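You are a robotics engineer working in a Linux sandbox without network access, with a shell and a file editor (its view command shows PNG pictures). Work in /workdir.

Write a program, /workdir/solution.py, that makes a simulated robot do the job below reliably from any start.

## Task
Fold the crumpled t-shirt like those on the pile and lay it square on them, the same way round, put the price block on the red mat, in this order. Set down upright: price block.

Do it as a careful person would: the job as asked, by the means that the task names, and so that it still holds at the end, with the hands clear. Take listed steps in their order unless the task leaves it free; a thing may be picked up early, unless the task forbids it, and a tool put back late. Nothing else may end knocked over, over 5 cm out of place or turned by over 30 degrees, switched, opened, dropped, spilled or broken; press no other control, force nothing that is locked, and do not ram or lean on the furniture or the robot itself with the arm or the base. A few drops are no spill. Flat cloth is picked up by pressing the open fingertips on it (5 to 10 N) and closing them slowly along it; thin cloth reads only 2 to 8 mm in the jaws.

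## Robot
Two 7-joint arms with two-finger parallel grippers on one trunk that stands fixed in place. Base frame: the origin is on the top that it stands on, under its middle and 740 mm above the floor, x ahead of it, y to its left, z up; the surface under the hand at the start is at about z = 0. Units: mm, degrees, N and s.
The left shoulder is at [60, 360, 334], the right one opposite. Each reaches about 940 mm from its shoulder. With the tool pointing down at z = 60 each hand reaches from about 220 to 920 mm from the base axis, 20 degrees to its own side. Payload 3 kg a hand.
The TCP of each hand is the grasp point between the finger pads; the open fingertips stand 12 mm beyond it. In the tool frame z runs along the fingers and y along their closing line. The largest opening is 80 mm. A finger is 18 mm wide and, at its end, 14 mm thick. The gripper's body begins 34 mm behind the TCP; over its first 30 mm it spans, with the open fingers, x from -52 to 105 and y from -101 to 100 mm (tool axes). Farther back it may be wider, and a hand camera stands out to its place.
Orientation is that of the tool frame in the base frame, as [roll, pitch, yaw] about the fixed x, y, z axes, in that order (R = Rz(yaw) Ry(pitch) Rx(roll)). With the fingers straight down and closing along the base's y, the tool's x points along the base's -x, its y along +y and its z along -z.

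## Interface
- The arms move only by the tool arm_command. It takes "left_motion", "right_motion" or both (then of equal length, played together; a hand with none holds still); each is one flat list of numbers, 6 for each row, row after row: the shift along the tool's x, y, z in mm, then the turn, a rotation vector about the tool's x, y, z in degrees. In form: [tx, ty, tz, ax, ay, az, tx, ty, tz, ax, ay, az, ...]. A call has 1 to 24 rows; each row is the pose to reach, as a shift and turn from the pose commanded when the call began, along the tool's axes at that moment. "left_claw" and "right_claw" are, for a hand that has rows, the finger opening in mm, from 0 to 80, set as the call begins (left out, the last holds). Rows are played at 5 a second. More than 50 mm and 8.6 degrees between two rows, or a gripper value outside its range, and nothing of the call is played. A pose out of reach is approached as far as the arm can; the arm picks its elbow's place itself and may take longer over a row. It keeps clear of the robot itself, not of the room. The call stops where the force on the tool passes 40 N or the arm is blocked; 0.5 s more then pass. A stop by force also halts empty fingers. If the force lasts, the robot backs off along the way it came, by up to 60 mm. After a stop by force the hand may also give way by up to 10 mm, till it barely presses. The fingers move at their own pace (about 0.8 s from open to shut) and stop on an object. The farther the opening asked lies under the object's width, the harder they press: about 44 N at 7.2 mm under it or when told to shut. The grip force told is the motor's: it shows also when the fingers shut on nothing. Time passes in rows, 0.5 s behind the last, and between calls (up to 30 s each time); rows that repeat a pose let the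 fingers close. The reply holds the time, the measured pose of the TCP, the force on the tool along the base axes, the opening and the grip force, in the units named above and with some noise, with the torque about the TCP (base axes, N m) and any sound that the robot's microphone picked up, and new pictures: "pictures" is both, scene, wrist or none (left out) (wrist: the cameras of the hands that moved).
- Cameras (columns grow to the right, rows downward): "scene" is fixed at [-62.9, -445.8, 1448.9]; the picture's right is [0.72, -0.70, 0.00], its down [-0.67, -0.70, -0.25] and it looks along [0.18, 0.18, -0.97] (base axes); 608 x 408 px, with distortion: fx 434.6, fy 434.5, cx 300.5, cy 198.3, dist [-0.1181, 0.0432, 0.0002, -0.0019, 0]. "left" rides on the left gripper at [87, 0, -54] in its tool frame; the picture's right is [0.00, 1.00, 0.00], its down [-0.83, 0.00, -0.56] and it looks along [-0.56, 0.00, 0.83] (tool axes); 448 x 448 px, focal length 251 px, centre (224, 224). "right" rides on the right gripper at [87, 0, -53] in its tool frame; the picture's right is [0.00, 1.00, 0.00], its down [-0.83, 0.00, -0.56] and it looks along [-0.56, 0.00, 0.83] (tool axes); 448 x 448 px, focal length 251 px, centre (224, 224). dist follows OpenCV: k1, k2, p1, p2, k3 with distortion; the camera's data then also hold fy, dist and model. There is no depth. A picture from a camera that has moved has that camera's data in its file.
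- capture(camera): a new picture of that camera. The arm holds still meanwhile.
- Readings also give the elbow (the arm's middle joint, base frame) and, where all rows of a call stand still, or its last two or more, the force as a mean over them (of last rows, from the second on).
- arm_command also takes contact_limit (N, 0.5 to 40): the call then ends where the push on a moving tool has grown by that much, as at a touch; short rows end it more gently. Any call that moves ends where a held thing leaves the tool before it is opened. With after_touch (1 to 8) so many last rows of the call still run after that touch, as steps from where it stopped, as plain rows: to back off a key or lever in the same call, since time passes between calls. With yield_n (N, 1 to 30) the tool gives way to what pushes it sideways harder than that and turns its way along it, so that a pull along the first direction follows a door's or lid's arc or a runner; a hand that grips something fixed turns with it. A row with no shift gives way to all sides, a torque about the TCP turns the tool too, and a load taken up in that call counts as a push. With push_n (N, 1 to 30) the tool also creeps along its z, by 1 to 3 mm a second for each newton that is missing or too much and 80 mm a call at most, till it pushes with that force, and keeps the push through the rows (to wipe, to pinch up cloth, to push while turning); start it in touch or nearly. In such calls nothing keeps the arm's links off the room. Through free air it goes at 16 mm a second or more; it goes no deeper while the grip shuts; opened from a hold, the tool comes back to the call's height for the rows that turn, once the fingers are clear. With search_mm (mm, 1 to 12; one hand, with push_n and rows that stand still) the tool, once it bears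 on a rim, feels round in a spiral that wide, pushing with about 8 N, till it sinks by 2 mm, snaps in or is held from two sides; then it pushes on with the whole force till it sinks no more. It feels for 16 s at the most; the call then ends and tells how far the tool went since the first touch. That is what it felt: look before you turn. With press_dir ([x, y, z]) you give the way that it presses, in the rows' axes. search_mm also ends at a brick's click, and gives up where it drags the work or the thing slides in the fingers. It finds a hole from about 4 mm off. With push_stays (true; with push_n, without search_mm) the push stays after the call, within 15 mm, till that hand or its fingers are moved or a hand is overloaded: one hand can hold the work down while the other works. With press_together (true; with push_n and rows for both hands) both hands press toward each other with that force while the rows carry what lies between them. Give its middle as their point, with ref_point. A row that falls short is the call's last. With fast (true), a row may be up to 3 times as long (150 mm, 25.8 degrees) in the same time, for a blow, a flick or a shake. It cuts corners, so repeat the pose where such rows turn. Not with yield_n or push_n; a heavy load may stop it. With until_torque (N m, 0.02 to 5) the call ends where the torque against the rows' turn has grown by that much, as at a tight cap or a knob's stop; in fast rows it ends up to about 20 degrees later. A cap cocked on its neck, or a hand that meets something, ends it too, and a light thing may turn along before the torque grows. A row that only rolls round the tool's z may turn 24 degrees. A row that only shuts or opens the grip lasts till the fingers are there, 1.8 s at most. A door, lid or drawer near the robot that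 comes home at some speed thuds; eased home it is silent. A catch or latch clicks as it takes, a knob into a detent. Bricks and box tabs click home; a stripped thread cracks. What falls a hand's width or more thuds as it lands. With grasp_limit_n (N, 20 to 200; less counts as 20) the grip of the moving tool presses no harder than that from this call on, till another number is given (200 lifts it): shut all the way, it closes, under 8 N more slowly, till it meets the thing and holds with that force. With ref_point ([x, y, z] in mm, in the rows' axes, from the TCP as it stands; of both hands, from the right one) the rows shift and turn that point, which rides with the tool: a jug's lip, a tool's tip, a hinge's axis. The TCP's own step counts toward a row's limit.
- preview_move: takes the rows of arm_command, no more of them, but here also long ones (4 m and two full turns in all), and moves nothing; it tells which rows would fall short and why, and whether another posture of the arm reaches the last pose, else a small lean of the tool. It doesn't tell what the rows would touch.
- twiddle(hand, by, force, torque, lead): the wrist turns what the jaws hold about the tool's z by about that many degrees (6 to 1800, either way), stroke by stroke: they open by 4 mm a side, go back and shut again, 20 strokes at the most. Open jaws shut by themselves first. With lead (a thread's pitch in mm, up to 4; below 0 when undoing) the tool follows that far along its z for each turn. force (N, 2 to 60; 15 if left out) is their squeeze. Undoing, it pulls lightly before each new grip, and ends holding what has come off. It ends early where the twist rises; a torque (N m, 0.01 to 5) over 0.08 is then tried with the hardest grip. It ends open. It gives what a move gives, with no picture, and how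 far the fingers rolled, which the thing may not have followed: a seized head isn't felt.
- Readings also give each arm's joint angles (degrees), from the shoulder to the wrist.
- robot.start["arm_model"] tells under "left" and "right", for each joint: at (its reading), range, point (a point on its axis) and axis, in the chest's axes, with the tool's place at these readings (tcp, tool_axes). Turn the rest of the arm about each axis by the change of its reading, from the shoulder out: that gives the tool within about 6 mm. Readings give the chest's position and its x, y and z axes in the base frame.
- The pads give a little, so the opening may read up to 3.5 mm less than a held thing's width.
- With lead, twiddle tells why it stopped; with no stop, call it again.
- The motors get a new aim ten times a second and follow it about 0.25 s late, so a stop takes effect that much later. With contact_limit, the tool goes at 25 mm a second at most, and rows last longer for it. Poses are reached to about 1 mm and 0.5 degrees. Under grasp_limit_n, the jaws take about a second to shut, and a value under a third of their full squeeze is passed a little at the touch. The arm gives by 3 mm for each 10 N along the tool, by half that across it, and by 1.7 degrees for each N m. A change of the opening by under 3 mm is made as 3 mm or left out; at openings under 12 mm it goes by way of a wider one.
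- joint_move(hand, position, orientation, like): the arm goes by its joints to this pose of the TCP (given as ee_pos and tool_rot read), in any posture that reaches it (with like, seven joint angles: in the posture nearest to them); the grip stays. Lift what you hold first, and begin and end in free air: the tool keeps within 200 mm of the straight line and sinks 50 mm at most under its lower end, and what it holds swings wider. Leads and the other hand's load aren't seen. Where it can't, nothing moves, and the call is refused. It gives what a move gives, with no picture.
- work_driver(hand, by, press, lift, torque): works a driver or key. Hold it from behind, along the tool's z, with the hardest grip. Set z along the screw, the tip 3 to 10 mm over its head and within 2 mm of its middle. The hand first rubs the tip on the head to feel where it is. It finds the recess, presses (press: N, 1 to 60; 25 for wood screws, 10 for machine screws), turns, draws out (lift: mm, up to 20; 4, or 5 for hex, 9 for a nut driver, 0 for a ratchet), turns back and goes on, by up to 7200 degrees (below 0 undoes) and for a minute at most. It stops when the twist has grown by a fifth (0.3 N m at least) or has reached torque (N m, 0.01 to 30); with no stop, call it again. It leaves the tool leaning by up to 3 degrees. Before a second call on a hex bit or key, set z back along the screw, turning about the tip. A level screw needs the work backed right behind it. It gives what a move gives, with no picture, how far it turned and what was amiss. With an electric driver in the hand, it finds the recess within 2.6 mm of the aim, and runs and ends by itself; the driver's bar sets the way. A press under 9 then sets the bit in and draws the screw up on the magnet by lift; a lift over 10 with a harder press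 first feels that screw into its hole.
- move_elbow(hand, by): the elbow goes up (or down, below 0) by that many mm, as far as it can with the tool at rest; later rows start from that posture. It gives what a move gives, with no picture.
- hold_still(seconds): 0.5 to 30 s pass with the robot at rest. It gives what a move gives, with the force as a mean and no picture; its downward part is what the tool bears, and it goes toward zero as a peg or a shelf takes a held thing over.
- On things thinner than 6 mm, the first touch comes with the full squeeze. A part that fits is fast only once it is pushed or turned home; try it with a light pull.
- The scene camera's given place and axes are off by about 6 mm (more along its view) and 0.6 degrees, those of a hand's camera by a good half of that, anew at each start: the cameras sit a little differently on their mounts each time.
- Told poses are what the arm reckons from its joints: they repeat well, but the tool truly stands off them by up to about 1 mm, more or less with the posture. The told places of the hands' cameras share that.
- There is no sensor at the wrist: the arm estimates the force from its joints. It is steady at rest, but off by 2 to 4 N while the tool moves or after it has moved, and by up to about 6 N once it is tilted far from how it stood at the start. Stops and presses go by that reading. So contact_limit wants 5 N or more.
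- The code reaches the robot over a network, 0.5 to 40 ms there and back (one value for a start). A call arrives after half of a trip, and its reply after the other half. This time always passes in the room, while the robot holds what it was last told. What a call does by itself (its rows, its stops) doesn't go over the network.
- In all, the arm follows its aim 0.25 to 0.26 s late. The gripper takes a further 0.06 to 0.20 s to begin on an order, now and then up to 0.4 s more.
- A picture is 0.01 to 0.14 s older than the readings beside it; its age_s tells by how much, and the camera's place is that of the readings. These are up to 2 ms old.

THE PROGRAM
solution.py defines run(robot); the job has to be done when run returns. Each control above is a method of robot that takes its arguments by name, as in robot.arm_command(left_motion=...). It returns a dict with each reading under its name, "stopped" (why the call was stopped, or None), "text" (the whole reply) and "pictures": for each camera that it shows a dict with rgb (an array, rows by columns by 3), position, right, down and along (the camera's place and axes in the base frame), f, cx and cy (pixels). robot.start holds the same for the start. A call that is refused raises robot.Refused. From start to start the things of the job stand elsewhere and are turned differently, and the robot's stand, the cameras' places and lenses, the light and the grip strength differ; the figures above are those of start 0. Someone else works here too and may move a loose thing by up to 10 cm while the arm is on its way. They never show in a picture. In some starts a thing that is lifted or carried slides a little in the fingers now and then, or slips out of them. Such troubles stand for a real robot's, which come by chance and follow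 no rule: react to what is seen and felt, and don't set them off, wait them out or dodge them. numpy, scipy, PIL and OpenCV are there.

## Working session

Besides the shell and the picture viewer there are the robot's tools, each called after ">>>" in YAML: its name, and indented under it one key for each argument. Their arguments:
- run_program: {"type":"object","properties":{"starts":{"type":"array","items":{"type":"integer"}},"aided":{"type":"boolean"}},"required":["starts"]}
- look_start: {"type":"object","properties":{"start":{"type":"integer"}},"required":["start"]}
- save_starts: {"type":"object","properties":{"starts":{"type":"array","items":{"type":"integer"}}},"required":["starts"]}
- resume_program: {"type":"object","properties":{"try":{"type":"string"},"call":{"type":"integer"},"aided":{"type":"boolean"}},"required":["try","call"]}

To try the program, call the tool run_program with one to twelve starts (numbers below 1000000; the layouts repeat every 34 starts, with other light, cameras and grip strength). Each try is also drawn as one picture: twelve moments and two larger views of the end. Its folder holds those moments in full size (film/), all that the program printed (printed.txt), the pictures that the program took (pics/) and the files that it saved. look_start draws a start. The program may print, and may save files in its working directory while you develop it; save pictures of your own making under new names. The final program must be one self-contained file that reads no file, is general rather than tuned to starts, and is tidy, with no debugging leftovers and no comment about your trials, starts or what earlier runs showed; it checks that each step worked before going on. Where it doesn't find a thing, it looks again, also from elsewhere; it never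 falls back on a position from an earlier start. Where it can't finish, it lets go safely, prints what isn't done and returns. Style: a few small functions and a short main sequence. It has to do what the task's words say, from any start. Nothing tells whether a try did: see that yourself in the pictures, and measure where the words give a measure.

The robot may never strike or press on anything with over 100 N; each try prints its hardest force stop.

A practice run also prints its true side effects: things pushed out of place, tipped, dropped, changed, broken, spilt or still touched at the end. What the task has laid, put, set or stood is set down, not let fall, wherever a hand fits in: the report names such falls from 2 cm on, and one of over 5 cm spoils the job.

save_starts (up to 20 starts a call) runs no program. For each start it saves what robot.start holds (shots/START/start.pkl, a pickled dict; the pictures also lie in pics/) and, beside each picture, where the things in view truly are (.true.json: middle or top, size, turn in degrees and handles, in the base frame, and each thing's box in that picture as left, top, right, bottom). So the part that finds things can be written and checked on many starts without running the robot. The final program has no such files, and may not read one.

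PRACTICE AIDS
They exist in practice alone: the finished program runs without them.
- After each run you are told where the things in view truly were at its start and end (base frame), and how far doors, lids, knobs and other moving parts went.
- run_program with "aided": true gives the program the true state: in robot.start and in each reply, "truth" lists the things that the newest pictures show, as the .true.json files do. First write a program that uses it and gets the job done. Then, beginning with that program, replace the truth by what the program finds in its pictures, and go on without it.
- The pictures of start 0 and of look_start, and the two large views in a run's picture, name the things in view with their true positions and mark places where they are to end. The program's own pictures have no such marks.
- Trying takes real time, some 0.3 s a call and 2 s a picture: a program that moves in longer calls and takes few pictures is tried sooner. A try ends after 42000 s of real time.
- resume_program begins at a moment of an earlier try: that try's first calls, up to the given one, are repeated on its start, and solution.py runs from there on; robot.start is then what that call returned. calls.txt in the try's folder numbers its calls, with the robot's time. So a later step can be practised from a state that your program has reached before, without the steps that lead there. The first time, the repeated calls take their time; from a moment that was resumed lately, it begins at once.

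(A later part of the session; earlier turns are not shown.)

```bash
cd /workdir && sed -n 270,530p dev/c_steps.py; cat dev/main.py dev/h_log.py dev/mk.sh; cat tmp/lg.sh tmp/looks.py tmp/fin.py
```

```text
    tracks, closing = [], hem.angle + wrap(2 * (bench.angle - hem.angle)) / 2
    for t in (width / 2 - 18, 18 - width / 2):
        grip = edge(hem.of(points), 1, t, -1) + 27
        tracks.append([point(hem.at(s, t), z, hem.angle) for s, z in ((grip - 20, 20), (grip, 120), (grip, 250), (grip, 460))]
                      + [point(bench.at(s, alike * t), z, closing) for s, z in lay])
    stations = arms.start_on(ways_along(tracks))
    pinch(arms, stations[0], 40, 20 * way(hem.angle))
    arms.move(stations[1:5])
    arms.move(stations[4:])
    check_hold(arms, HANDS)
    release(arms, HANDS, 30)


def lies_flat(site, points):
    hem, width, fill = hem_frame(points, site.bench.angle, 200)
    log('flat', show(hem), round(width), round(fill, 3), hem.of(points)[:, 0].max().round())
    return width > 1.6 * site.pile.width and fill > 0.95 and hem.of(points)[:, 0].max() > 1.8 * site.pile.length


def spread_shirt(arms, site):
    """Get from the heap to the shirt lying flat, face down, on the bench. Returns its outline."""
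    cuffs = retried(arms, bring_heap, site)
    points = until(hem_shows, open_out, arms, site, np.array([site.heap]), cuffs)
    return until(lies_flat, lay_flat, arms, site, points)


# ---------------------------------------------------------------- folding

def flap_grips(site, points, hem, side, line):
    """Where the hem and the sleeve on one side still reach out beyond the line t = `line`, as (s, t) of the edge."""
    st = hem.of(points[points[:, 0] < site.front])
    sleeve = max(range(260, int(st[:, 0].max()) - 30, 6), key=lambda s: side * edge(st, 0, s, side, 14) - 0.3 * abs(s - 320))
    return [(s, edge(st, 0, s, side)) for s in (42, sleeve) if side * (edge(st, 0, s, side) - line) > 32]


def fold_side(arms, site, points, hem, side, line):
    """Fold one side of the shirt in, about the line t = `line` of the hem's frame."""
    inward, tracks = hem.angle - 90 * side, []
    for s, t in flap_grips(site, points, hem, side, line):
        grip = t - 24 * side
        start, end = hem.at(s, grip), hem.at(s, 2 * line - grip + 12 * side)
        log('  grip', s, round(grip), round(line))
        tracks.append([point(hem.at(s, grip + 18 * side), 21, inward)]
                      + turn_over(start, end, inward, (18, 28), 0.75 * abs(grip - line)))
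    lead(arms, tracks, 36, 30, slack=24)


def side_is_in(*args):
    return not flap_grips(*args)


def fold_half(arms, site, points):
    """Fold the collar end over, so that the shoulders come to lie on the hem."""
    hem, width, fill = hem_frame(points, site.bench.angle, 300)
    st, inward, tracks = hem.of(points), hem.angle + 180, []
    room = next(s for s in range(0, 400, 5) if all(
        norm(hem.at(s, t) - place) > 205 for t in (75, -75) for place in (POLE, *SHOULDER.values())))
    left, right = (edge(st, 0, st[:, 0].max() - 56, side) for side in (1, -1))
    for half in max((left - right) / 2 - 15, 72) * np.array([1, -1]):
        t, landing = (left + right) / 2 + half, 1.04 * half
        top = edge(st, 1, t, 1)
        flap = max(38, hem.at(top, t)[0] + 26 - site.front)
        start, end = hem.at(room + top - flap, t), hem.at(room + flap + 6, landing)
        log('strip', show(hem), round(width), round(fill, 3), st[:, 0].max().round(), round(top), round(flap), round(t))
        tracks.append([point(hem.at(top - flap + 25, t), 21, inward, 3), point(start, 24, inward)]
                      + turn_over(start, end, inward, (24, 34), 135) + [point(end + (flap - 6) * way(inward), 42, inward, 22)])
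    lead(arms, tracks, 50, 35, slack=12, wipe=1)


def is_halved(site, points):
    return box(points)[1] < 1.3 * site.pile.length


def make_room(arms, site, hem, side):
    """Slide the shirt toward its folded side till the other sleeve is on the table, as far as the pile allows."""
    gain = -side * way(hem.angle + 90)[0]
    lacking = hem.at(320, -180 * side)[0] + 15 - site.front
    if gain < 0.2 or lacking < 10:
        return False
    free = site.pile.gap(np.array([hem.at(s, side * site.pile.width / 2) for s in range(0, 440, 10)])).min() - 15
    frames = [Frame(hem.at(0, side * t), hem.angle) for t in np.linspace(0, min(lacking / gain, free), 3)]
    log('room', round(lacking / gain), round(free))
    press_along(arms, ways_along([[point(f.at(s, 45 * side), 20, f.angle) for f in frames] for s in (90, 340)], 3))
    return True


def fold_shirt(arms, site, points):
    """Fold both sides of the flat shirt in, the one toward the pile first, and then fold it in half. Returns its middle."""
    hem, width, _ = hem_frame(points, site.bench.angle, 200)
    side, half = np.sign(hem.of(site.pile.origin)[1]), site.pile.width / 2 - 7
    points = until(side_is_in, fold_side, arms, site, points, hem, side, side * half)
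    if make_room(arms, site, hem, side):
        points = outline(arms, site)
    hem, width, _ = hem_frame(points, site.bench.angle, 200)
    points = until(side_is_in, fold_side, arms, site, points, hem, -side, side * (width / 2 - 7 - 2 * half))
    return until(is_halved, fold_half, arms, site, points).mean(axis=0)


# ---------------------------------------------------------------- stacking

def sliding(packet, stage):
    """The shirt's frames on its way to `stage`; it keeps well ahead of the arm's foot."""
    bend = np.array([max(packet.origin[0], stage.origin[0], 300), (packet.origin[1] + stage.origin[1]) / 2])
    return [Frame((1 - k) ** 2 * packet.origin + 2 * k * (1 - k) * bend + k ** 2 * stage.origin,
                  packet.angle + k * wrap(stage.angle - packet.angle)) for k in np.linspace(0, 1, 8)]


def staging(packet, site):
    """Where to lay the folded shirt, turned like the pile, so that one straight pull takes it onto the pile."""
    pile, size, options = site.pile, np.array([packet.length, packet.width]), []
    rim = np.array([p for p in product(np.linspace(-0.5, 0.5, 9), repeat=2) if max(map(abs, p)) == 0.5]) * size
    for pull in np.arange(-177.5, 180, 5):
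        back = -way(pull) * ((size + 65) / abs(way(pull))).min()
        stage = Frame(pile.at(*back), pile.angle)
        frames = sliding(packet, stage) + [Frame(pile.at(*k * back), pile.angle) for k in np.linspace(0.9, 0.1, 12)]
        rims = np.array([frame.origin + rim @ frame.axes for frame in frames])
        free = min((norm(rims - centre, axis=2) - radius).min() for centre, radius in FEET + [(place, 40) for place in site.blocks])
        too_far = max(stage.origin[0] - site.front + 50, rims[7, :, 0].max() - AHEAD + 15)
        faults = max(0, 12 - free) + max(0, too_far) + 50 * (pile.gap(rims[:8]).min() < 15)
        options.append((3 * faults + np.interp(abs(pull), (0, 60, 90, 140, 180), (120, 30, 15, 0, 15)), stage, (pull, round(free), round(too_far))))
    best = min(options, key=lambda option: option[0])
    log('stage', show(best[1]), best[2])
    return best[1]


def slide(arms, packet, stage):
    """Press the open fingertips on the leading part of the folded shirt and slide it along the table."""
    frames = sliding(packet, stage)
    ahead = np.clip(packet.of(stage.origin) / 4, -45, 45)
    ways = [ways_along([[point(f.at(*ahead * share), packet.top - 1, f.angle + closing) for f in frames]], len(frames))
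            for closing, share in ((0, (0.5, 1.2)), (90, (1, 0.5)))]
    press_along(arms, ways[0] + ways[1])


def draw_up(arms, packet, pile):
    """Pinch the folded shirt's rim where it faces the pile, lift that, and pull the shirt straight onto the pile."""
    pull, far = heading(pile.origin - packet.origin) - packet.angle, norm(pile.origin - packet.origin)
    out, half = way(pull), np.array([packet.length, packet.width]) / 2 - [8 * (way(pull)[0] > 0), 0]
    grip, rim = (((half - inside) / abs(out)).min() for inside in (32, 0))
    width = min(rim - grip + 18, 80)

    def at(gone, z, beyond=0, tilt=0):
        frame = Frame(packet.origin + (pile.origin - packet.origin) * gone / far, packet.angle + wrap(pile.angle - packet.angle) * gone / far)
        return point(frame.at(*(grip + beyond) * out), z, frame.angle + pull + 180, tilt)

    log('draw', round(wrap(pull)), round(far), round(grip), round(width))
    top = pile.top
    track = [at(0, 22, width / 2, 8), at(0, 40), at(25, top + 70), at(far - 100, top + 80), at(far - 30, top + 62),
             at(far - 8, top + 52), at(far - 8, top + 35, 14), at(far - 8, top + 37, 34)]
    lead(arms, [track], width, 30, slack=18, wipe=1)


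def stack(arms, site, place):
    """Line the folded shirt up beside the pile and draw it up onto it."""
    site.pile = measure_folded(arms, site.pile.origin)
    packet = measure_folded(arms, place, site.pile)
    stage = staging(packet, site)
    for _ in range(3):
        slide(arms, packet, stage)
        packet = measure_folded(arms, stage.origin, site.pile)
        if abs(wrap(packet.angle - stage.angle)) < 6 and norm(packet.origin - stage.origin) < 30:
            break
    draw_up(arms, packet, site.pile)


def check_stack(arms, site):
    pile, whole = site.pile, measure_folded(arms, site.pile.origin)
    if whole.top < pile.top + 10 or whole.length > pile.length + 35 or whole.width > pile.width + 35:
        raise Failed('the shirt does not lie square on the pile')


# ---------------------------------------------------------------- the block

def find(arms, site, colour, size, place=None):
    """A frame along the thing of this colour and size, seen from right above. It is first looked for at `place`."""
    for attempt in range(4):
        places = [place]
        if place is None or attempt:
            plan = survey(arms, attempt)
            places = [plan.xy[blob].mean(axis=0) for blob in site.sighted(plan, colour, size)[:2]]
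        for place in places:
            for _ in range(3):
                plan = Plan(overhead(arms, place, 240, sides=[0]), place, 170, cell=1, z=size[2])
                found = [box(plan.xy[blob]) for blob in site.sighted(plan, colour, size)]
                log('  find', size, place.round(), [(show(f), round(a), round(b)) for f, a, b in found])
                if not found:
                    break
                frame, length, width = min(found, key=lambda one: norm(np.subtract(one[1:], size[:2])))
                if norm(frame.origin - place) < 25 and abs(np.subtract((length, width), size[:2])).max() < 14:
                    return frame
                place = frame.origin
    raise Failed('the %s is not in sight' % ('block' if size == BLOCK else 'mat'))


def body_gap(poses, pile):
    """How far the gripper's body stays from the pile with the folded shirt on it."""
    corners = np.array([(x, y, -34) for x in (-45, 0, 45) for y in (-101, -50, 0, 50, 101)] + [(105, y, -34) for y in (-25, 25)])
    places = poses[:, None, :3] + corners @ rotation(poses).as_matrix().transpose(0, 2, 1)
    return np.hypot(pile.gap(places[..., :2]), np.maximum(places[..., 2] - pile.top - 25, 0)).min()


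def block_ways(site, block, mat):
    """Ways to take the block and set it on the mat, the easiest first. The hand leans alike all along, so it stays upright."""
    hand, options = nearer(mat.origin), []
    for quarter, lean, turn, shift in product(range(4), (0, 12, 22, 30, 38, 46), range(0, 360, 15), (-14, 0, 14)):
        take, put = (np.r_[xy, z, wrist_turn(hand, xy, yaw)] for xy, z, yaw in (
            (block.origin, 25, block.angle + 90 * quarter), (mat.at(shift), 25 + MAT[2], mat.angle + turn)))
        carry = np.vstack([take, np.linspace(take, put, 7) + [0, 0, 16, 0], put])
        poses = np.c_[carry, -lean * way(carry[:, 3]).T]
        cost = (3 * strain({hand: poses}) + 5 * max(0, 22 - body_gap(poses, site.pile)) + 0.015 * lean ** 2
                + 25 * (quarter % 2) + 0.4 * abs(shift) + 0.08 * abs(put[3] - take[3]) + 40 * abs(way(turn + 90 * quarter)[1]))
        options.append((cost, poses, (quarter, lean, turn, shift)))
    options.sort(key=lambda option: option[0])
    log('block ways', [(round(o[0]), o[2]) for o in options[:3]])
    return [(cost, [{hand: pose} for pose in (backed(poses[0], 80), *poses, backed(poses[-1], 60))]) for cost, poses, _ in options[:12:3]]


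def backed(pose, by):
    """The pose drawn back along the fingers."""
    return pose - np.r_[rotation(pose).apply([0, 0, by]), 0, 0, 0]


def move_block(arms, site):
    """Take the block, carry it just above the table, set it down on the mat and see that it stands there."""
    mat, block = find(arms, site, RED, MAT), find(arms, site, WOOD, BLOCK, *site.blocks)
    hover, take, *carry, put, away = arms.start_on(block_ways(site, block, mat))
    hand, = take
    arms.move([hover], claw=80)
    plan = Plan(arms.shots([hand]), block.origin, 70, cell=1, z=BLOCK[2] * 0.7)
    seen = plan.xy[plan.nearest(plan.colour(*WOOD), block.origin, 900)].mean(axis=0)
    log('hover', block.of(seen).round())
    if norm(seen - block.origin) > 16:
        raise Failed('the block has been moved')
    arms.move([take], 20, contact_limit=15)
    arms.jaws([hand], 0, grasp_limit_n=30)
    if arms.opening(hand) < BLOCK[1] - 8:
        raise Failed('the block is not in the jaws')
    arms.move(carry, 25)
    arms.play(divided([carry[-1], put], 4) + [put], contact_limit=20)
    arms.jaws([hand], 80)
    arms.move([away, over(put, 130)], 30)
    offset = mat.of(find(arms, site, WOOD, BLOCK, mat.origin).origin)
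    log('on mat', offset.round())
    if abs(offset[0]) > 26 or abs(offset[1]) > 18:
        raise Failed('the block does not stand on the mat')


def retried(arms, step, *args):
    """Do a step; where it fails, let go and begin it anew."""
    for last in (False, False, False, True):
        try:
            return step(arms, *args)
        except Failed as failure:
            log('FAILED', step.__name__, failure)
            if last:
                raise
            arms.let_go()


def run(robot):
    robot = Spy(robot)
    arms = Arms(robot)
    to_do = ['fold the shirt', 'lay it square on the pile', 'put the price block on the red mat']
    try:
        arms.draw_in()
        site = Site(arms)
        place = fold_shirt(arms, site, spread_shirt(arms, site))
        del to_do[0]
        stack(arms, site, place)
        check_stack(arms, site)
        del to_do[0]
        retried(arms, move_block, site)
        print('Done.')
    except (Failed, robot.Refused) as failure:
        print('Stopped, because %s. Not done: %s.' % (failure, '; '.join(to_do)))
        arms.let_go()
    with suppress(Failed, robot.Refused):
        arms.travel({})


# ---------------------------------------------------------------- harness
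import time, pickle, json
LOG = open('log.txt', 'w')
def log(*a): print(*a, file=LOG, flush=True)
MOUNTS = {h: [0, 0, 0] for h in HANDS}
class Spy:
    def __init__(s, robot):
        s.r = robot; s.start = robot.start; s.Refused = robot.Refused; s.t0 = time.time(); s.n = 0; s.truth = {}
        s.note(robot.start)
        if 'left_ee_pos' not in s.start: s.start = s.hold_still(seconds=0.5)
        if s.start['time_s'] > 1:
            s.start = dict(s.start, pictures={h: h for h in HANDS}); globals()['mount_error'] = lambda h: np.array(MOUNTS[h], float)
    def note(s, rep):
        for t in rep.get('truth') or []:
            k = t['name'] + (str(int(t['centre'][2] > 20)) if 'folded' in t['name'] else '') if 'centre' in t else t['name']
            tag = {'folded yellow t-shirt1': 'truepile', 'price block': 'trueblock'}.get(k)
            if tag and (k not in s.truth or norm(np.subtract(t['centre'], s.truth[k]['centre'])) > 2): log(tag, (*t['centre'][:2], wrap(t['yaw'] + 90)))
            s.truth[k] = t
    def __getattr__(s, name):
        def call(**kw):
            try: rep = getattr(s.r, name)(**kw)
            except s.Refused as e: s.n += 1; log(s.n, name, 'REFUSED', kw.get('hand'), np.round(kw.get('position', 0)), np.round(kw.get('like', 0)), str(e)[:60]); raise
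            s.n += 1; s.note(rep)
            if name == 'preview_move':
                if 'short' in rep['text']: log(s.n, 'preview', rep['text'][:200].replace('\n', ' | '))
            elif name == 'capture':
                t = [t for t in rep.get('truth') or [] if t['name'] == 'yellow t-shirt']
                log(s.n, 'shot', kw['camera'], [(np.array(k['own_corners']).astype(int).tolist(), k['neck'], k['lies_open'], k['top_z']) for k in t])
            else:
                rows = max([len(v) // 6 for k, v in kw.items() if 'motion' in k] + [0])
                log(s.n, name[:3], rows, ','.join(k for k in kw if 'motion' not in k and 'claw' not in k) if name != 'joint_move' else kw['hand'][0], 't=%.1f' % rep['time_s'], 'real=%.0f' % (time.time() - s.t0), (rep.get('stopped') or '').replace('stopped in', 'STOP').replace('the force on the tool', 'force')[:75],
                    *['%s(%d %d %d) F%d o%s j%d,%d,%d,%d' % (h[0], *np.round(rep[h + '_ee_pos']), round(rep[h + '_contact_force'][2]), rep[h + '_opening'], *rep[h + '_joint angles'][1:5]) for h in HANDS])
                extra = [l for l in rep['text'].split('\n') if not l.startswith(('left_', 'right_', 'chest', 'time_s', 'stopped', 'left joints', 'right joints', 'stops so far'))]
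                if extra and name != 'move_elbow': log('    ', str(extra)[:300])
            return rep
        return call
def true_sleeves(t):
    z = lambda p: complex(p[0], p[1])
    a, b = z(t['own_corners'][2]), z(t['own_corners'][3]); A, B = complex(137, -206), complex(145, -22)
    return [np.array([w.real, w.imag]) for w in (a + (w - A) * (b - a) / (B - A) for w in (complex(120, -8), complex(128, -212)))]
def show(f): return '%s %.1f' % (f.origin.round(), f.angle) + (' %.0fx%.0f top %.0f' % (f.length, f.width, f.top) if hasattr(f, 'top') else '')
#!/bin/sh
# mk.sh runfile : builds solution.py for practice
cd /workdir; cat dev/a_geo.py dev/b_see.py dev/c_steps.py dev/h_log.py "$@" > solution.py; python3 -m py_compile solution.py
#!/bin/sh
# lg.sh run start... : the short log, up to the second failure
r=$1; shift
for s in "$@"; do echo "== $s"; grep -E -v '^[0-9]+ (shot|joi [0-9] [lr] t=[0-9.]+ real=[0-9]+  l|arm [0-9]+ [a-z_,]* ?t=[0-9.]+ real=[0-9]+  l)|force changed|^front|  find|^hover|^  ways|^lobes' /workdir/runs/${r}_start$s/log.txt | sed -E 's/  */ /g;s/ real=[0-9]*//;s/\{.left.*//;s/ hand would fall short://;s/ hand out of reach, approached as far as the arm can:/ SHORT/g;s/ \(1 is at the shoulder\)//g;s/the arm would meet/meets/g;s/another posture.*//;s/it found no way there; nothing moved/noway/' | awk -v n=${N:-1} '{print} /^NOT DONE/{k++; if(k>=n) exit}' | cut -c1-${W:-170}; done
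# looks.py run... : every pair of pictures laid flat
exec(open('tmp/t1.py').read().split("if __name__")[0])
ims=[]; skip=int(sys.argv[1]); K=float(sys.argv[2])
for r in sys.argv[3:]:
    fs=[f for f in sorted(glob.glob(f'runs/{r}/pics/*.png')) if '/000_' not in f and 'scene' not in f]
    for a,b in list(zip(fs[::2],fs[1::2]))[skip:]:
        P=[load(a),load(b)]; two=a[-8:]!=b[-8:]
        c=np.mean([p['position'][:2] for p in P],0)
        if not two: c=c+35*way(heading(P[0]['down']))
        half=290 if two else 190
        pl=Plan(P,c,half,cell=half/150/K,z=4 if two else 30); im=show(pl)
        for x in range(-100,800,100):
            for y in range(-900,1000,100): cv2.circle(im,px(pl,(x,y)),1,(0,0,255),-1)
        cv2.putText(im,'%s %s (%d,%d)'%(r[:3]+r[9:],a.split('/')[-1][:3],*c),(4,14),0,.45,(255,255,255),1); ims.append(im)
sheet(ims,1920)
# fin.py RUN : the packet before the pull and the stack after it, with the true pile drawn in
exec(open('tmp/t1.py').read().split("if __name__")[0]); exec(open('tmp/lay.py').read().split("if __name__")[0])
import re
ims=[]
for d in [d for r in sys.argv[1:] for d in sorted(glob.glob(f'runs/{r}*'))]:
    L=open(d+'/log.txt').read().split('\n'); fs=sorted(f for f in glob.glob(d+'/pics/*.png') if '/000_' not in f); k=0; pile=None; drawn=False; last=None; neck=None
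    for l in L:
        if re.match(r'\d+ shot',l):
            k+=1
            if '[([' in l: neck=eval(l[l.index('[(['):])[0]
        m=re.match(r'folded \[ *(-?\d+)\. +(-?\d+)\.\] (-?[\d.]+) (\d+)x(\d+) top (\d+)',l)
        if l.startswith('truepile'): pile=Frame(eval(l[8:])[:2],eval(l[8:])[2])
        if l.startswith('draw'):
            drawn=l; show_=[(last,20,None)] if last else []
        if m:
            v=list(map(float,m.groups())); last=(k,v)
            if pile is None:
                p=LAY[int(d.split('start')[1])%34].get('pile',v[:3]); pile=Frame(p[:2],p[2])
            if drawn:
                for (kk,v),z,pl_ in show_+[(last,52,pile)]:
                    P=[load(f) for f in fs[kk-2:kk]]; pl=Plan(P,np.array(v[:2]),165,cell=1.05,z=z); im=show(pl); txt='%s %dx%d'%(d[5:].replace('_start',' '),v[3],v[4])
                    if pl_:
                        for e,c in ((0,(0,0,255)),(25,(255,0,0))): cv2.polylines(im,[np.int32([px(pl,pile.at(a*(114+e),b*(94+e))) for a,b in ((1,1),(1,-1),(-1,-1),(-1,1))])],True,c,1)
                        txt=drawn[:9]+(' neck %s hem %s'%(pile.of(np.array(neck[1][:2])).round().astype(int),pile.of(np.mean(neck[0][:2],0)[:2]).round().astype(int)) if neck else '')
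                    cv2.putText(im,txt,(4,14),0,.45,(255,255,255),1); ims.append(im)
                show_=[]
sheet(ims,1920)
```

```bash
cd /workdir && N=2 W=190 sh tmp/lg.sh 043 9 12 33 7 27
```

```text
== 9
trueblock (453.0, 296.0, 95.0)
truepile (229.0, 92.0, 158.0)
folded [228. 90.] 157.6 224x184 top 34
site 517.0 [ 289. -388.] [ 185. -335.] 33.0 [[451.0, 297.0]] 
21 joint_move REFUSED left [ 318. -389. 130.] [ 71. 57. -0. 60. -0. 58. -13.] noway
22 joint_move REFUSED left [ 318. -389. 130.] [ 71. 57. -0. 60. -0. 58. -13.] noway
23 joint_move REFUSED left [ 318. -389. 130.] [ 71. 57. -0. 60. -0. 58. -13.] noway
24 joint_move REFUSED left [ 318. -389. 130.] [ 71. 57. -0. 60. -0. 58. -13.] noway
25 joint_move REFUSED left [ 318. -389. 130.] [ 71. 57. -0. 60. -0. 58. -13.] noway
26 joint_move REFUSED left [ 318. -389. 130.] [ 71. 57. -0. 60. -0. 58. -13.] noway
27 joint_move REFUSED left [ 318. -389. 130.] [ 71. 57. -0. 60. -0. 58. -193.] noway
28 joint_move REFUSED left [ 318. -389. 130.] [ 71. 57. -0. 60. -0. 58. -193.] noway
29 joint_move REFUSED left [ 318. -389. 130.] [ 71. 57. -0. 60. -0. 58. -193.] noway
30 joint_move REFUSED left [ 318. -389. 130.] [ 71. 57. -0. 60. -0. 58. -193.] noway
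31 joint_move REFUSED left [ 318. -389. 130.] [ 71. 57. -0. 60. -0. 58. -193.] noway
32 joint_move REFUSED left [ 318. -389. 130.] [ 71. 57. -0. 60. -0. 58. -193.] noway
hem [ 456. -319.] 175.5 322 0.967
61 preview left row 12 (row 12: meets the robot's body; short by 29.0 mm and 3.0 degrees; 
63 preview left row 12 (row 12: meets the robot's body; short by 29.0 mm and 3.0 degrees; 
66 preview left row 12 (row 12: meets the robot's body; short by 29.0 mm and 3.0 degrees; 
69 preview left row 11, 12 (row 11: meets the robot's body; short by 4.0 mm and 0.0 degrees; 
FAILED lay_flat the arms cannot reach there
flat [ 228. -301.] -2.5 450 0.742 230.0
NOT DONE lay_flat
78 preview left row 12 (row 12: meets the robot's body; short by 29.0 mm and 3.0 degrees; 
80 preview left row 12 (row 12: meets the robot's body; short by 28.0 mm and 3.0 degrees; 
83 preview left row 11, 12 (row 11: meets the robot's body; short by 5.0 mm and 0.0 degrees; 
86 preview left row 11, 12 (row 11: meets the robot's body; short by 5.0 mm and 0.0 degrees; 
FAILED lay_flat the arms cannot reach there
flat [ 227. -301.] -3.0 450 0.739 231.0
NOT DONE lay_flat
== 12
trueblock (436.0, 358.0, 30.0)
truepile (273.0, 151.0, 173.0)
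folded [277. 150.] 172.9 227x187 top 28
site 521.0 [ 319. -204.] [ 185. -335.] 33.0 [[437.0, 355.0]] 
hem [ 458. -332.] 175.0 315 0.956
51 preview left row 12 (row 12: meets the robot's body; short by 30.0 mm and 3.0 degrees; 
53 preview left row 12 (row 12: meets the robot's body; short by 32.0 mm and 4.0 degrees; 
56 preview left row 11, 12 (row 11: meets the robot's body; short by 10.0 mm and 0.0 degrees; 
59 preview left row 11, 12 (row 11: meets the robot's body; short by 9.0 mm and 0.0 degrees; 
FAILED lay_flat the arms cannot reach there
flat [ 231. -300.] -3.0 454 0.752 230.0
NOT DONE lay_flat
68 preview left row 12 (row 12: meets the robot's body; short by 30.0 mm and 3.0 degrees; 
70 preview left row 12 (row 12: meets the robot's body; short by 30.0 mm and 3.0 degrees; 
73 preview left row 11, 12 (row 11: meets the robot's body; short by 6.0 mm and 0.0 degrees; 
75 preview left row 11, 12 (row 11: meets the robot's body; short by 5.0 mm and 0.0 degrees; 
FAILED lay_flat the arms cannot reach there
flat [ 230. -300.] -2.5 453 0.75 231.0
NOT DONE lay_flat
== 33
trueblock (331.0, 747.0, 118.0)
truepile (204.0, 548.0, -159.0)
folded [206. 547.] -158.7 225x185 top 34
site 519.0 [303. 65.] [58. 0.] 0.0 [[328.0, 748.0]] 
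hem [474. -21.] 180.5 318 0.965
 ['left SHORT row 1 (row 1: joint 4 at its end; short by 4.0 mm and 1.0 degrees)']
flat [ 80. -17.] 12.5 343 0.851 419.0
NOT DONE lay_flat
 ['left SHORT row 5 (row 5: joint 4 at its end; short by 11.0 mm and 0.0 degrees)']
 ['right SHORT row 1 (row 1: joint 4 at its end; short by 4.0 mm and 0.0 degrees)']
flat [46. 8.] -10.5 338 0.849 416.0
NOT DONE lay_flat
== 7
trueblock (374.0, 684.0, 1.0)
truepile (145.0, 568.0, 162.0)
folded [145. 565.] 161.6 226x186 top 33
site 471.0 [163. 84.] [58. 0.] 0.0 [[373.0, 686.0]] 
hem [469. -15.] 182.5 321 0.964
 ['right SHORT row 1 (row 1: joint 4 at its end; short by 5.0 mm and 1.0 degrees)']
flat [44. 6.] 0.5 319 0.983 441.0
 grip 42 137 86
 grip 332 208 86
 ["right SHORT row 5 (row 5: meets the robot's body; short by 8.0 mm and 0.0 degrees)"]
FAILED fold_side an arm did not get there: out of reach
NOT DONE fold_side
 grip 42 137 86
 grip 332 208 86
 ["right SHORT row 5 (row 5: meets the robot's body; short by 30.0 mm and 0.0 degrees)"]
FAILED fold_side an arm did not get there: out of reach
NOT DONE fold_side
== 27
trueblock (345.0, 818.0, -37.0)
truepile (127.0, 640.0, -169.0)
folded [128. 639.] -168.7 225x184 top 34
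site 419.0 [167. 57.] [58. 0.] 0.0 [[343.0, 818.0]] 
hem [397. -36.] 177.0 323 0.96
 ['right SHORT row 5 (row 5: joint 1, 4 at its end; short by 4.0 mm and 0.0 degrees)']
 ['left SHORT row 1 (row 1: joint 4 at its end; short by 4.0 mm and 1.0 degrees)', 'right SHORT row 1 (row 1: joint 1, 4 at its end; short by 4.0 mm and 0.0 degr
flat [46. -5.] 1.5 324 0.983 393.0
NOT DONE lay_flat
 ['right SHORT row 1 (row 1: joint 4 at its end; short by 4.0 mm and 0.0 degrees)']
flat [58. 1.] -0.5 325 0.985 378.0
NOT DONE lay_flat
```

```bash
cd /workdir && N=2 W=190 sh tmp/lg.sh 043 5 24 2; cat tmp/t1.py | head -50; cat tmp/lay.py
```

```text
== 5
trueblock (390.0, 743.0, 20.0)
truepile (158.0, 601.0, -157.0)
folded [158. 598.] -157.7 226x187 top 33
site 469.0 [202. 26.] [58. 0.] 0.0 [[391.0, 747.0]] 
hem [443. -36.] 175.0 325 0.97
flat [65. -7.] 1.5 311 0.957 416.0
 grip 42 133 86
 grip 320 198 86
 grip 42 -96 -57
 grip 308 -139 -57
strip [ 41. -11.] 3.0 192 0.942 438.0 413 38 78
strip [ 41. -11.] 3.0 192 0.942 438.0 417 38 -66
folded [158. 599.] -157.4 224x185 top 36
folded [281. -2.] -178.8 222x204 top 22
stage [317. 373.] -157.4 (np.float64(-77.5), 14, -102)
folded [313. 371.] -158.0 221x203 top 22
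draw -78 275 71 51
118 arm 9 t=232.8 STOP row 6 (left hand): force passed its limit at 52 N (the readings are fr l(260 450 30) F-1 o50.5 j10,-6,165,20 r(330 -640 480) F0 o80.0 j-37,0,135,-11
== 24
trueblock (386.0, 724.0, 150.0)
truepile (148.0, 555.0, 178.0)
folded [149. 555.] 179.1 226x185 top 34
site 469.0 [168. 128.] [58. 0.] 0.0 [[385.0, 725.0]] 
hem [457. -17.] 179.5 314 0.964
 ["right SHORT row 5 (row 5: meets the robot's body; short by 10.0 mm and 0.0 degrees)"]
 ['left SHORT row 1 (row 1: joint 4 at its end; short by 4.0 mm and 1.0 degrees)', "right SHORT row 1 (row 1: meets the robot's body; short by 10.0 mm and 0.0 degrees)"]
flat [47. 1.] 1.5 317 0.984 436.0
 grip 42 135 85
 grip 326 164 85
 grip 42 -101 -48
 grip 326 -189 -48
strip [45. 8.] 2.0 176 0.967 438.0 411 38 73
strip [45. 8.] 2.0 176 0.967 438.0 428 38 -71
folded [150. 555.] 178.5 226x184 top 33
folded [278. 38.] -180.0 216x218 top 27
stage [426. 369.] 178.5 (np.float64(-32.5), -10, 7)
== 2
trueblock (382.0, 768.0, 117.0)
truepile (61.0, 572.0, 167.0)
folded [ 60. 571.] 167.3 225x185 top 34
site 471.0 [147. 97.] [58. 0.] 0.0 [[383.0, 776.0]] 
hem [444. -44.] 176.5 328 0.987
 ['left SHORT row 1 (row 1: joint 4 at its end; short by 3.0 mm and 0.0 degrees)', 'right SHORT row 1 (row 1: joint 4 at its end; short by 5.0 mm and 1.0 degrees
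flat [57. -2.] 1.5 326 0.975 433.0
 grip 42 139 85
 grip 320 218 85
 grip 42 -102 -51
 grip 320 -182 -51
strip [44. -4.] 1.5 191 0.958 444.0 431 38 74
strip [44. -4.] 1.5 191 0.958 444.0 422 38 -70
folded [ 59. 570.] 166.5 226x186 top 33
folded [278. 13.] -180.0 214x206 top 26
stage [358. 617.] 166.5 (np.float64(22.5), 18, -63)
folded [350. 566.] 173.2 216x164 top 30
folded [352. 590.] 168.7 207x196 top 30
draw 15 293 66 51
truepile (82.0, 574.0, 166.0)
import sys,json,glob
exec(open('dev/a_geo.py').read()); exec(open('dev/b_see.py').read())
def load(f):
    p=json.load(open(f[:-4]+'.json')); p={k:np.array(v) if isinstance(v,list) else v for k,v in p.items()}
    p['rgb']=cv2.imread(f)[:,:,::-1]; return p
def show(pl,mask=None,k=1):
    im=np.clip(pl.rgb*255,0,255).astype(np.uint8)[:,:,::-1].copy()
    if mask is not None: im[mask&~ndimage.binary_erosion(mask)]=(255,0,0)
    return cv2.resize(im[::-1,::-1],None,fx=k,fy=k,interpolation=cv2.INTER_CUBIC)
def px(pl,p,k=1): return (int(((pl.xy[-1,-1,1]-p[1])/pl.cell+.5)*k),int(((pl.xy[-1,-1,0]-p[0])/pl.cell+.5)*k))
def sheet(ims,W=1900,name='tmp/v.jpg'):
    rows=[[]];w=0
    for im in ims:
        if w+im.shape[1]>W and rows[-1]: rows.append([]);w=0
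        rows[-1].append(im);w+=im.shape[1]
    rows=[np.hstack([np.pad(i,((0,max(j.shape[0] for j in r)-i.shape[0]),(0,0),(0,0))) for i in r]) for r in rows];W=max(r.shape[1] for r in rows)
    cv2.imwrite(name,np.vstack([np.pad(r,((0,0),(0,W-r.shape[1]),(0,0))) for r in rows]),[1,88])
if __name__=='__main__':
  import time
  for f,d in (('011_start13/pics/021_left',80),('011_start14/pics/021_left',80),('011_start19/pics/021_left',80),('009_start14/pics/062_left',230),('009_start14/pics/079_left',230)):
    t=time.time(); pl=Plan([load('runs/'+f+'.png')],(400,0),350); m=pl.blobs(pl.cloth(),5000)[0]
    fr,w,fill=hem_frame(pl.xy[m],180,d,2); print(fr.origin.round(),fr.angle,round(w),round(fill,3),round(time.time()-t,2))
import json,glob,pickle,numpy as np,re
LAY={}
for n in range(34):
    T={}
    for f in glob.glob(f'shots/{n}/pics/*.true.json'):
        for t in json.load(open(f))['things']:
            k=t['name']+(str(int(t['centre'][2])) if 'folded' in t['name'] else ''); T[k]=t
    L={}
    t=T.get('folded yellow t-shirt31') or T.get('folded yellow t-shirt32')
    if t: L['pile']=(*t['centre'][:2],(t['yaw']+90+180)%360-180)
    t=T.get('price block')
    if t: L['block']=(*t['centre'][:2],t['yaw'])
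    t=T.get('red mat')
    if t: L['mat']=(*t['top'][:2],t['yaw'])
    t=T.get('yellow t-shirt')
    if t: L['heap']=tuple(t['centre'][:2])
    for f in sorted(glob.glob(f'runs/0[23][0-9]_start{n}/log.txt')):
        s=open(f).read(); m=re.search(r'folded \[ *(-?\d+)\. +(-?\d+)\.\] (-?[\d.]+)',s); b=re.search(r'site (\d+).*\[\[(-?\d+)\.0, (-?\d+)',s)
        if m and b:
            L.setdefault('pile',tuple(map(float,m.groups()))); L.setdefault('block',(float(b.group(2)),float(b.group(3)),0)); L['front']=int(b.group(1))
    L['kind']='C' if n in (9,10,12,23,25) else 'B' if n in (2,5,7,17,20,21,24,27,28,31,32,33) else 'A'
    L.setdefault('front',{'A':680,'C':520,'B':{21:520,33:520,27:419,20:373}.get(n,470)}[L['kind']])
    LAY[n]=L
if __name__=='__main__':
    for n,L in sorted(LAY.items(),key=lambda x:x[1]['kind']): print(n,L['kind'],L['front'],*['%s %s'%(k,tuple(int(x) for x in L[k])) if k in L else '-' for k in ('pile','block','mat','heap')])
```

```bash
cd /workdir && python3 tmp/fin.py 043 039 042_start6; python3 tmp/lay.py; tail -5 runs/043_start5/log.txt | cut -c1-250; cat runs/043_start5/printed.txt; ls runs/043_start5 runs/043_start5/film
```

```text
0 A 679 pile (298, -498, 2) block (71, -716, -60) mat (25, -575, -90) heap (201, -65)
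1 A 677 pile (287, -502, 33) block (25, -738, -172) mat (25, -575, -90) heap (180, -62)
3 A 679 pile (314, -512, -18) block (132, -719, -151) mat (25, -575, -90) heap (166, -113)
4 A 677 pile (250, -614, 22) block (10, -755, 105) mat (25, -575, -90) heap (188, -71)
6 A 681 pile (248, -493, 5) block (93, -698, -29) mat (25, -575, -90) heap (210, -62)
8 A 680 pile (279, -558, 20) block (-21, -793, -71) mat (25, -575, -90) heap (238, -102)
11 A 680 - block (44, -687, 74) mat (25, -575, -90) heap (213, -135)
13 A 675 pile (331, -551, 29) block (45, -767, 48) mat (25, -575, -90) heap (249, -111)
14 A 683 pile (352, -546, -16) block (116, -693, 145) mat (25, -575, -90) heap (204, -81)
15 A 680 pile (274, -512, 13) block (-17, -713, -150) mat (25, -575, -90) heap (206, -46)
16 A 680 pile (235, -560, -2) block (74, -712, -175) mat (25, -575, -90) heap (181, -131)
18 A 681 pile (199, -587, -32) block (-10, -831, -147) mat (25, -575, -90) heap (228, -106)
19 A 677 pile (349, -563, -19) block (144, -635, 40) mat (25, -575, -90) heap (235, -67)
22 A 679 pile (275, -487, -33) block (24, -717, -107) mat (25, -575, -90) heap (247, -140)
26 A 680 - block (78, -752, -153) mat (25, -575, -90) heap (209, -124)
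29 A 680 pile (283, -537, 21) block (65, -742, 76) mat (25, -575, -90) heap (221, -32)
30 A 680 pile (276, -559, 8) block (139, -735, 119) mat (25, -575, -90) heap (211, -80)
2 B 471 pile (61, 572, 167) block (382, 768, 27) mat (375, 575, 90) heap (143, 95)
5 B 469 pile (158, 601, -157) block (390, 743, -70) mat (375, 575, 90) heap (196, 23)
7 B 471 pile (145, 568, 162) block (374, 684, -89) mat (375, 575, 90) heap (161, 88)
17 B 470 pile (177, 593, 148) block (326, 787, 147) mat (375, 575, 90) heap (266, 122)
20 B 373 pile (43, 563, 172) block (273, 655, 165) mat (275, 525, 90) heap (121, 106)
21 B 520 pile (185, 596, -174) block (392, 667, -30) mat (425, 525, 90) heap (286, -9)
24 B 469 pile (148, 555, 178) block (386, 724, 60) mat (375, 575, 90) heap (170, 127)
27 B 419 pile (127, 640, -169) block (345, 818, -127) mat (325, 575, 90) heap (168, 60)
28 B 470 pile (170, 565, 156) block (407, 815, 102) mat (375, 575, 90) heap (185, 102)
31 B 470 pile (68, 590, -167) block (352, 732, -16) mat (375, 575, 90) heap (182, 112)
32 B 469 pile (186, 603, -158) block (401, 729, 59) mat (375, 575, 90) heap (263, 155)
33 B 519 pile (204, 548, -159) block (331, 747, 28) mat (425, 525, 90) heap (303, 66)
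9 C 517 pile (227, 90, 157) block (453, 296, 5) mat (425, 125, 90) heap (288, -385)
10 C 520 - block (416, 347, -55) mat (425, 225, 90) heap (282, -309)
12 C 521 pile (273, 151, 173) block (436, 358, -60) mat (425, 225, 90) heap (315, -203)
23 C 520 - block (456, 343, 89) mat (425, 225, 90) heap (302, -274)
25 C 520 - block (368, 365, -135) mat (425, 225, 90) heap (299, -268)
116 joi 0 l t=231.2 real=2111  l(259 451 122) F2 o79.5 j-8,-8,164,9 r(330 -640 480) F0 o80.0 j-37,0,135,-11
118 arm 9  t=232.8 real=2127 STOP row 6 (left hand): force passed its limit at 52 N (the readings are fr l(260 450 30) F-1 o50.5 j10,-6,165,20 r(330 -640 480) F0 o80.0 j-37,0,135,-11
119 arm 1  t=233.9 real=2153  l(260 450 30) F0 o79.5 j10,-6,165,20 r(330 -640 480) F0 o80.0 j-37,0,135,-11
120 arm 3  t=235.1 real=2220  l(260 451 130) F2 o79.5 j-9,-9,164,8 r(330 -640 480) F0 o80.0 j-37,0,135,-11
121 joi 0 l t=238.8 real=2234  l(330 640 480) F-3 o79.5 j-37,0,134,-11 r(330 -640 480) F0 o80.0 j-37,0,135,-11
Stopped, because an arm did not get there: stopped in row 6 (left hand): the force on the tool passed its limit at 52 N (the readings are from after the stop); the commanded pose is now the measured one. Not done: lay it square on the pile; put the price block on the red mat.
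runs/043_start5:
calls.txt
film
film.png
log.txt
pics
printed.txt
solution.py

runs/043_start5/film:
00_0s.png
01_21s.png
02_35s.png
03_54s.png
04_70s.png
05_90s.png
06_102s.png
07_123s.png
08_149s.png
09_176s.png
10_203s.png
11_239s.png
```

View /workdir/tmp/v.jpg

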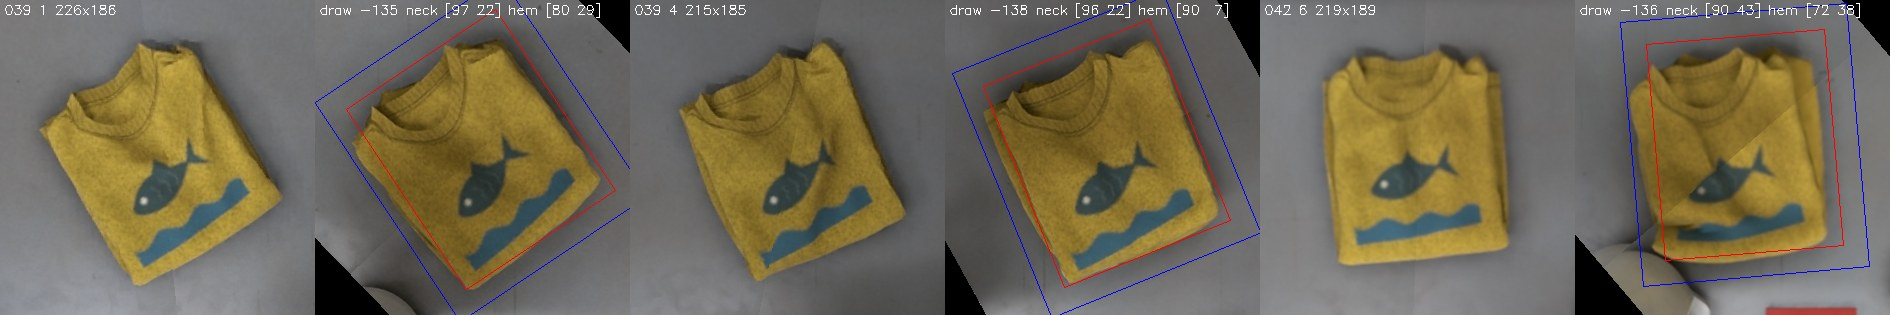

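```bash
cd /workdir && python3 tmp/looks.py 4 0.9 043_start5 043_start24 043_start2
```

```text
(no output)
```

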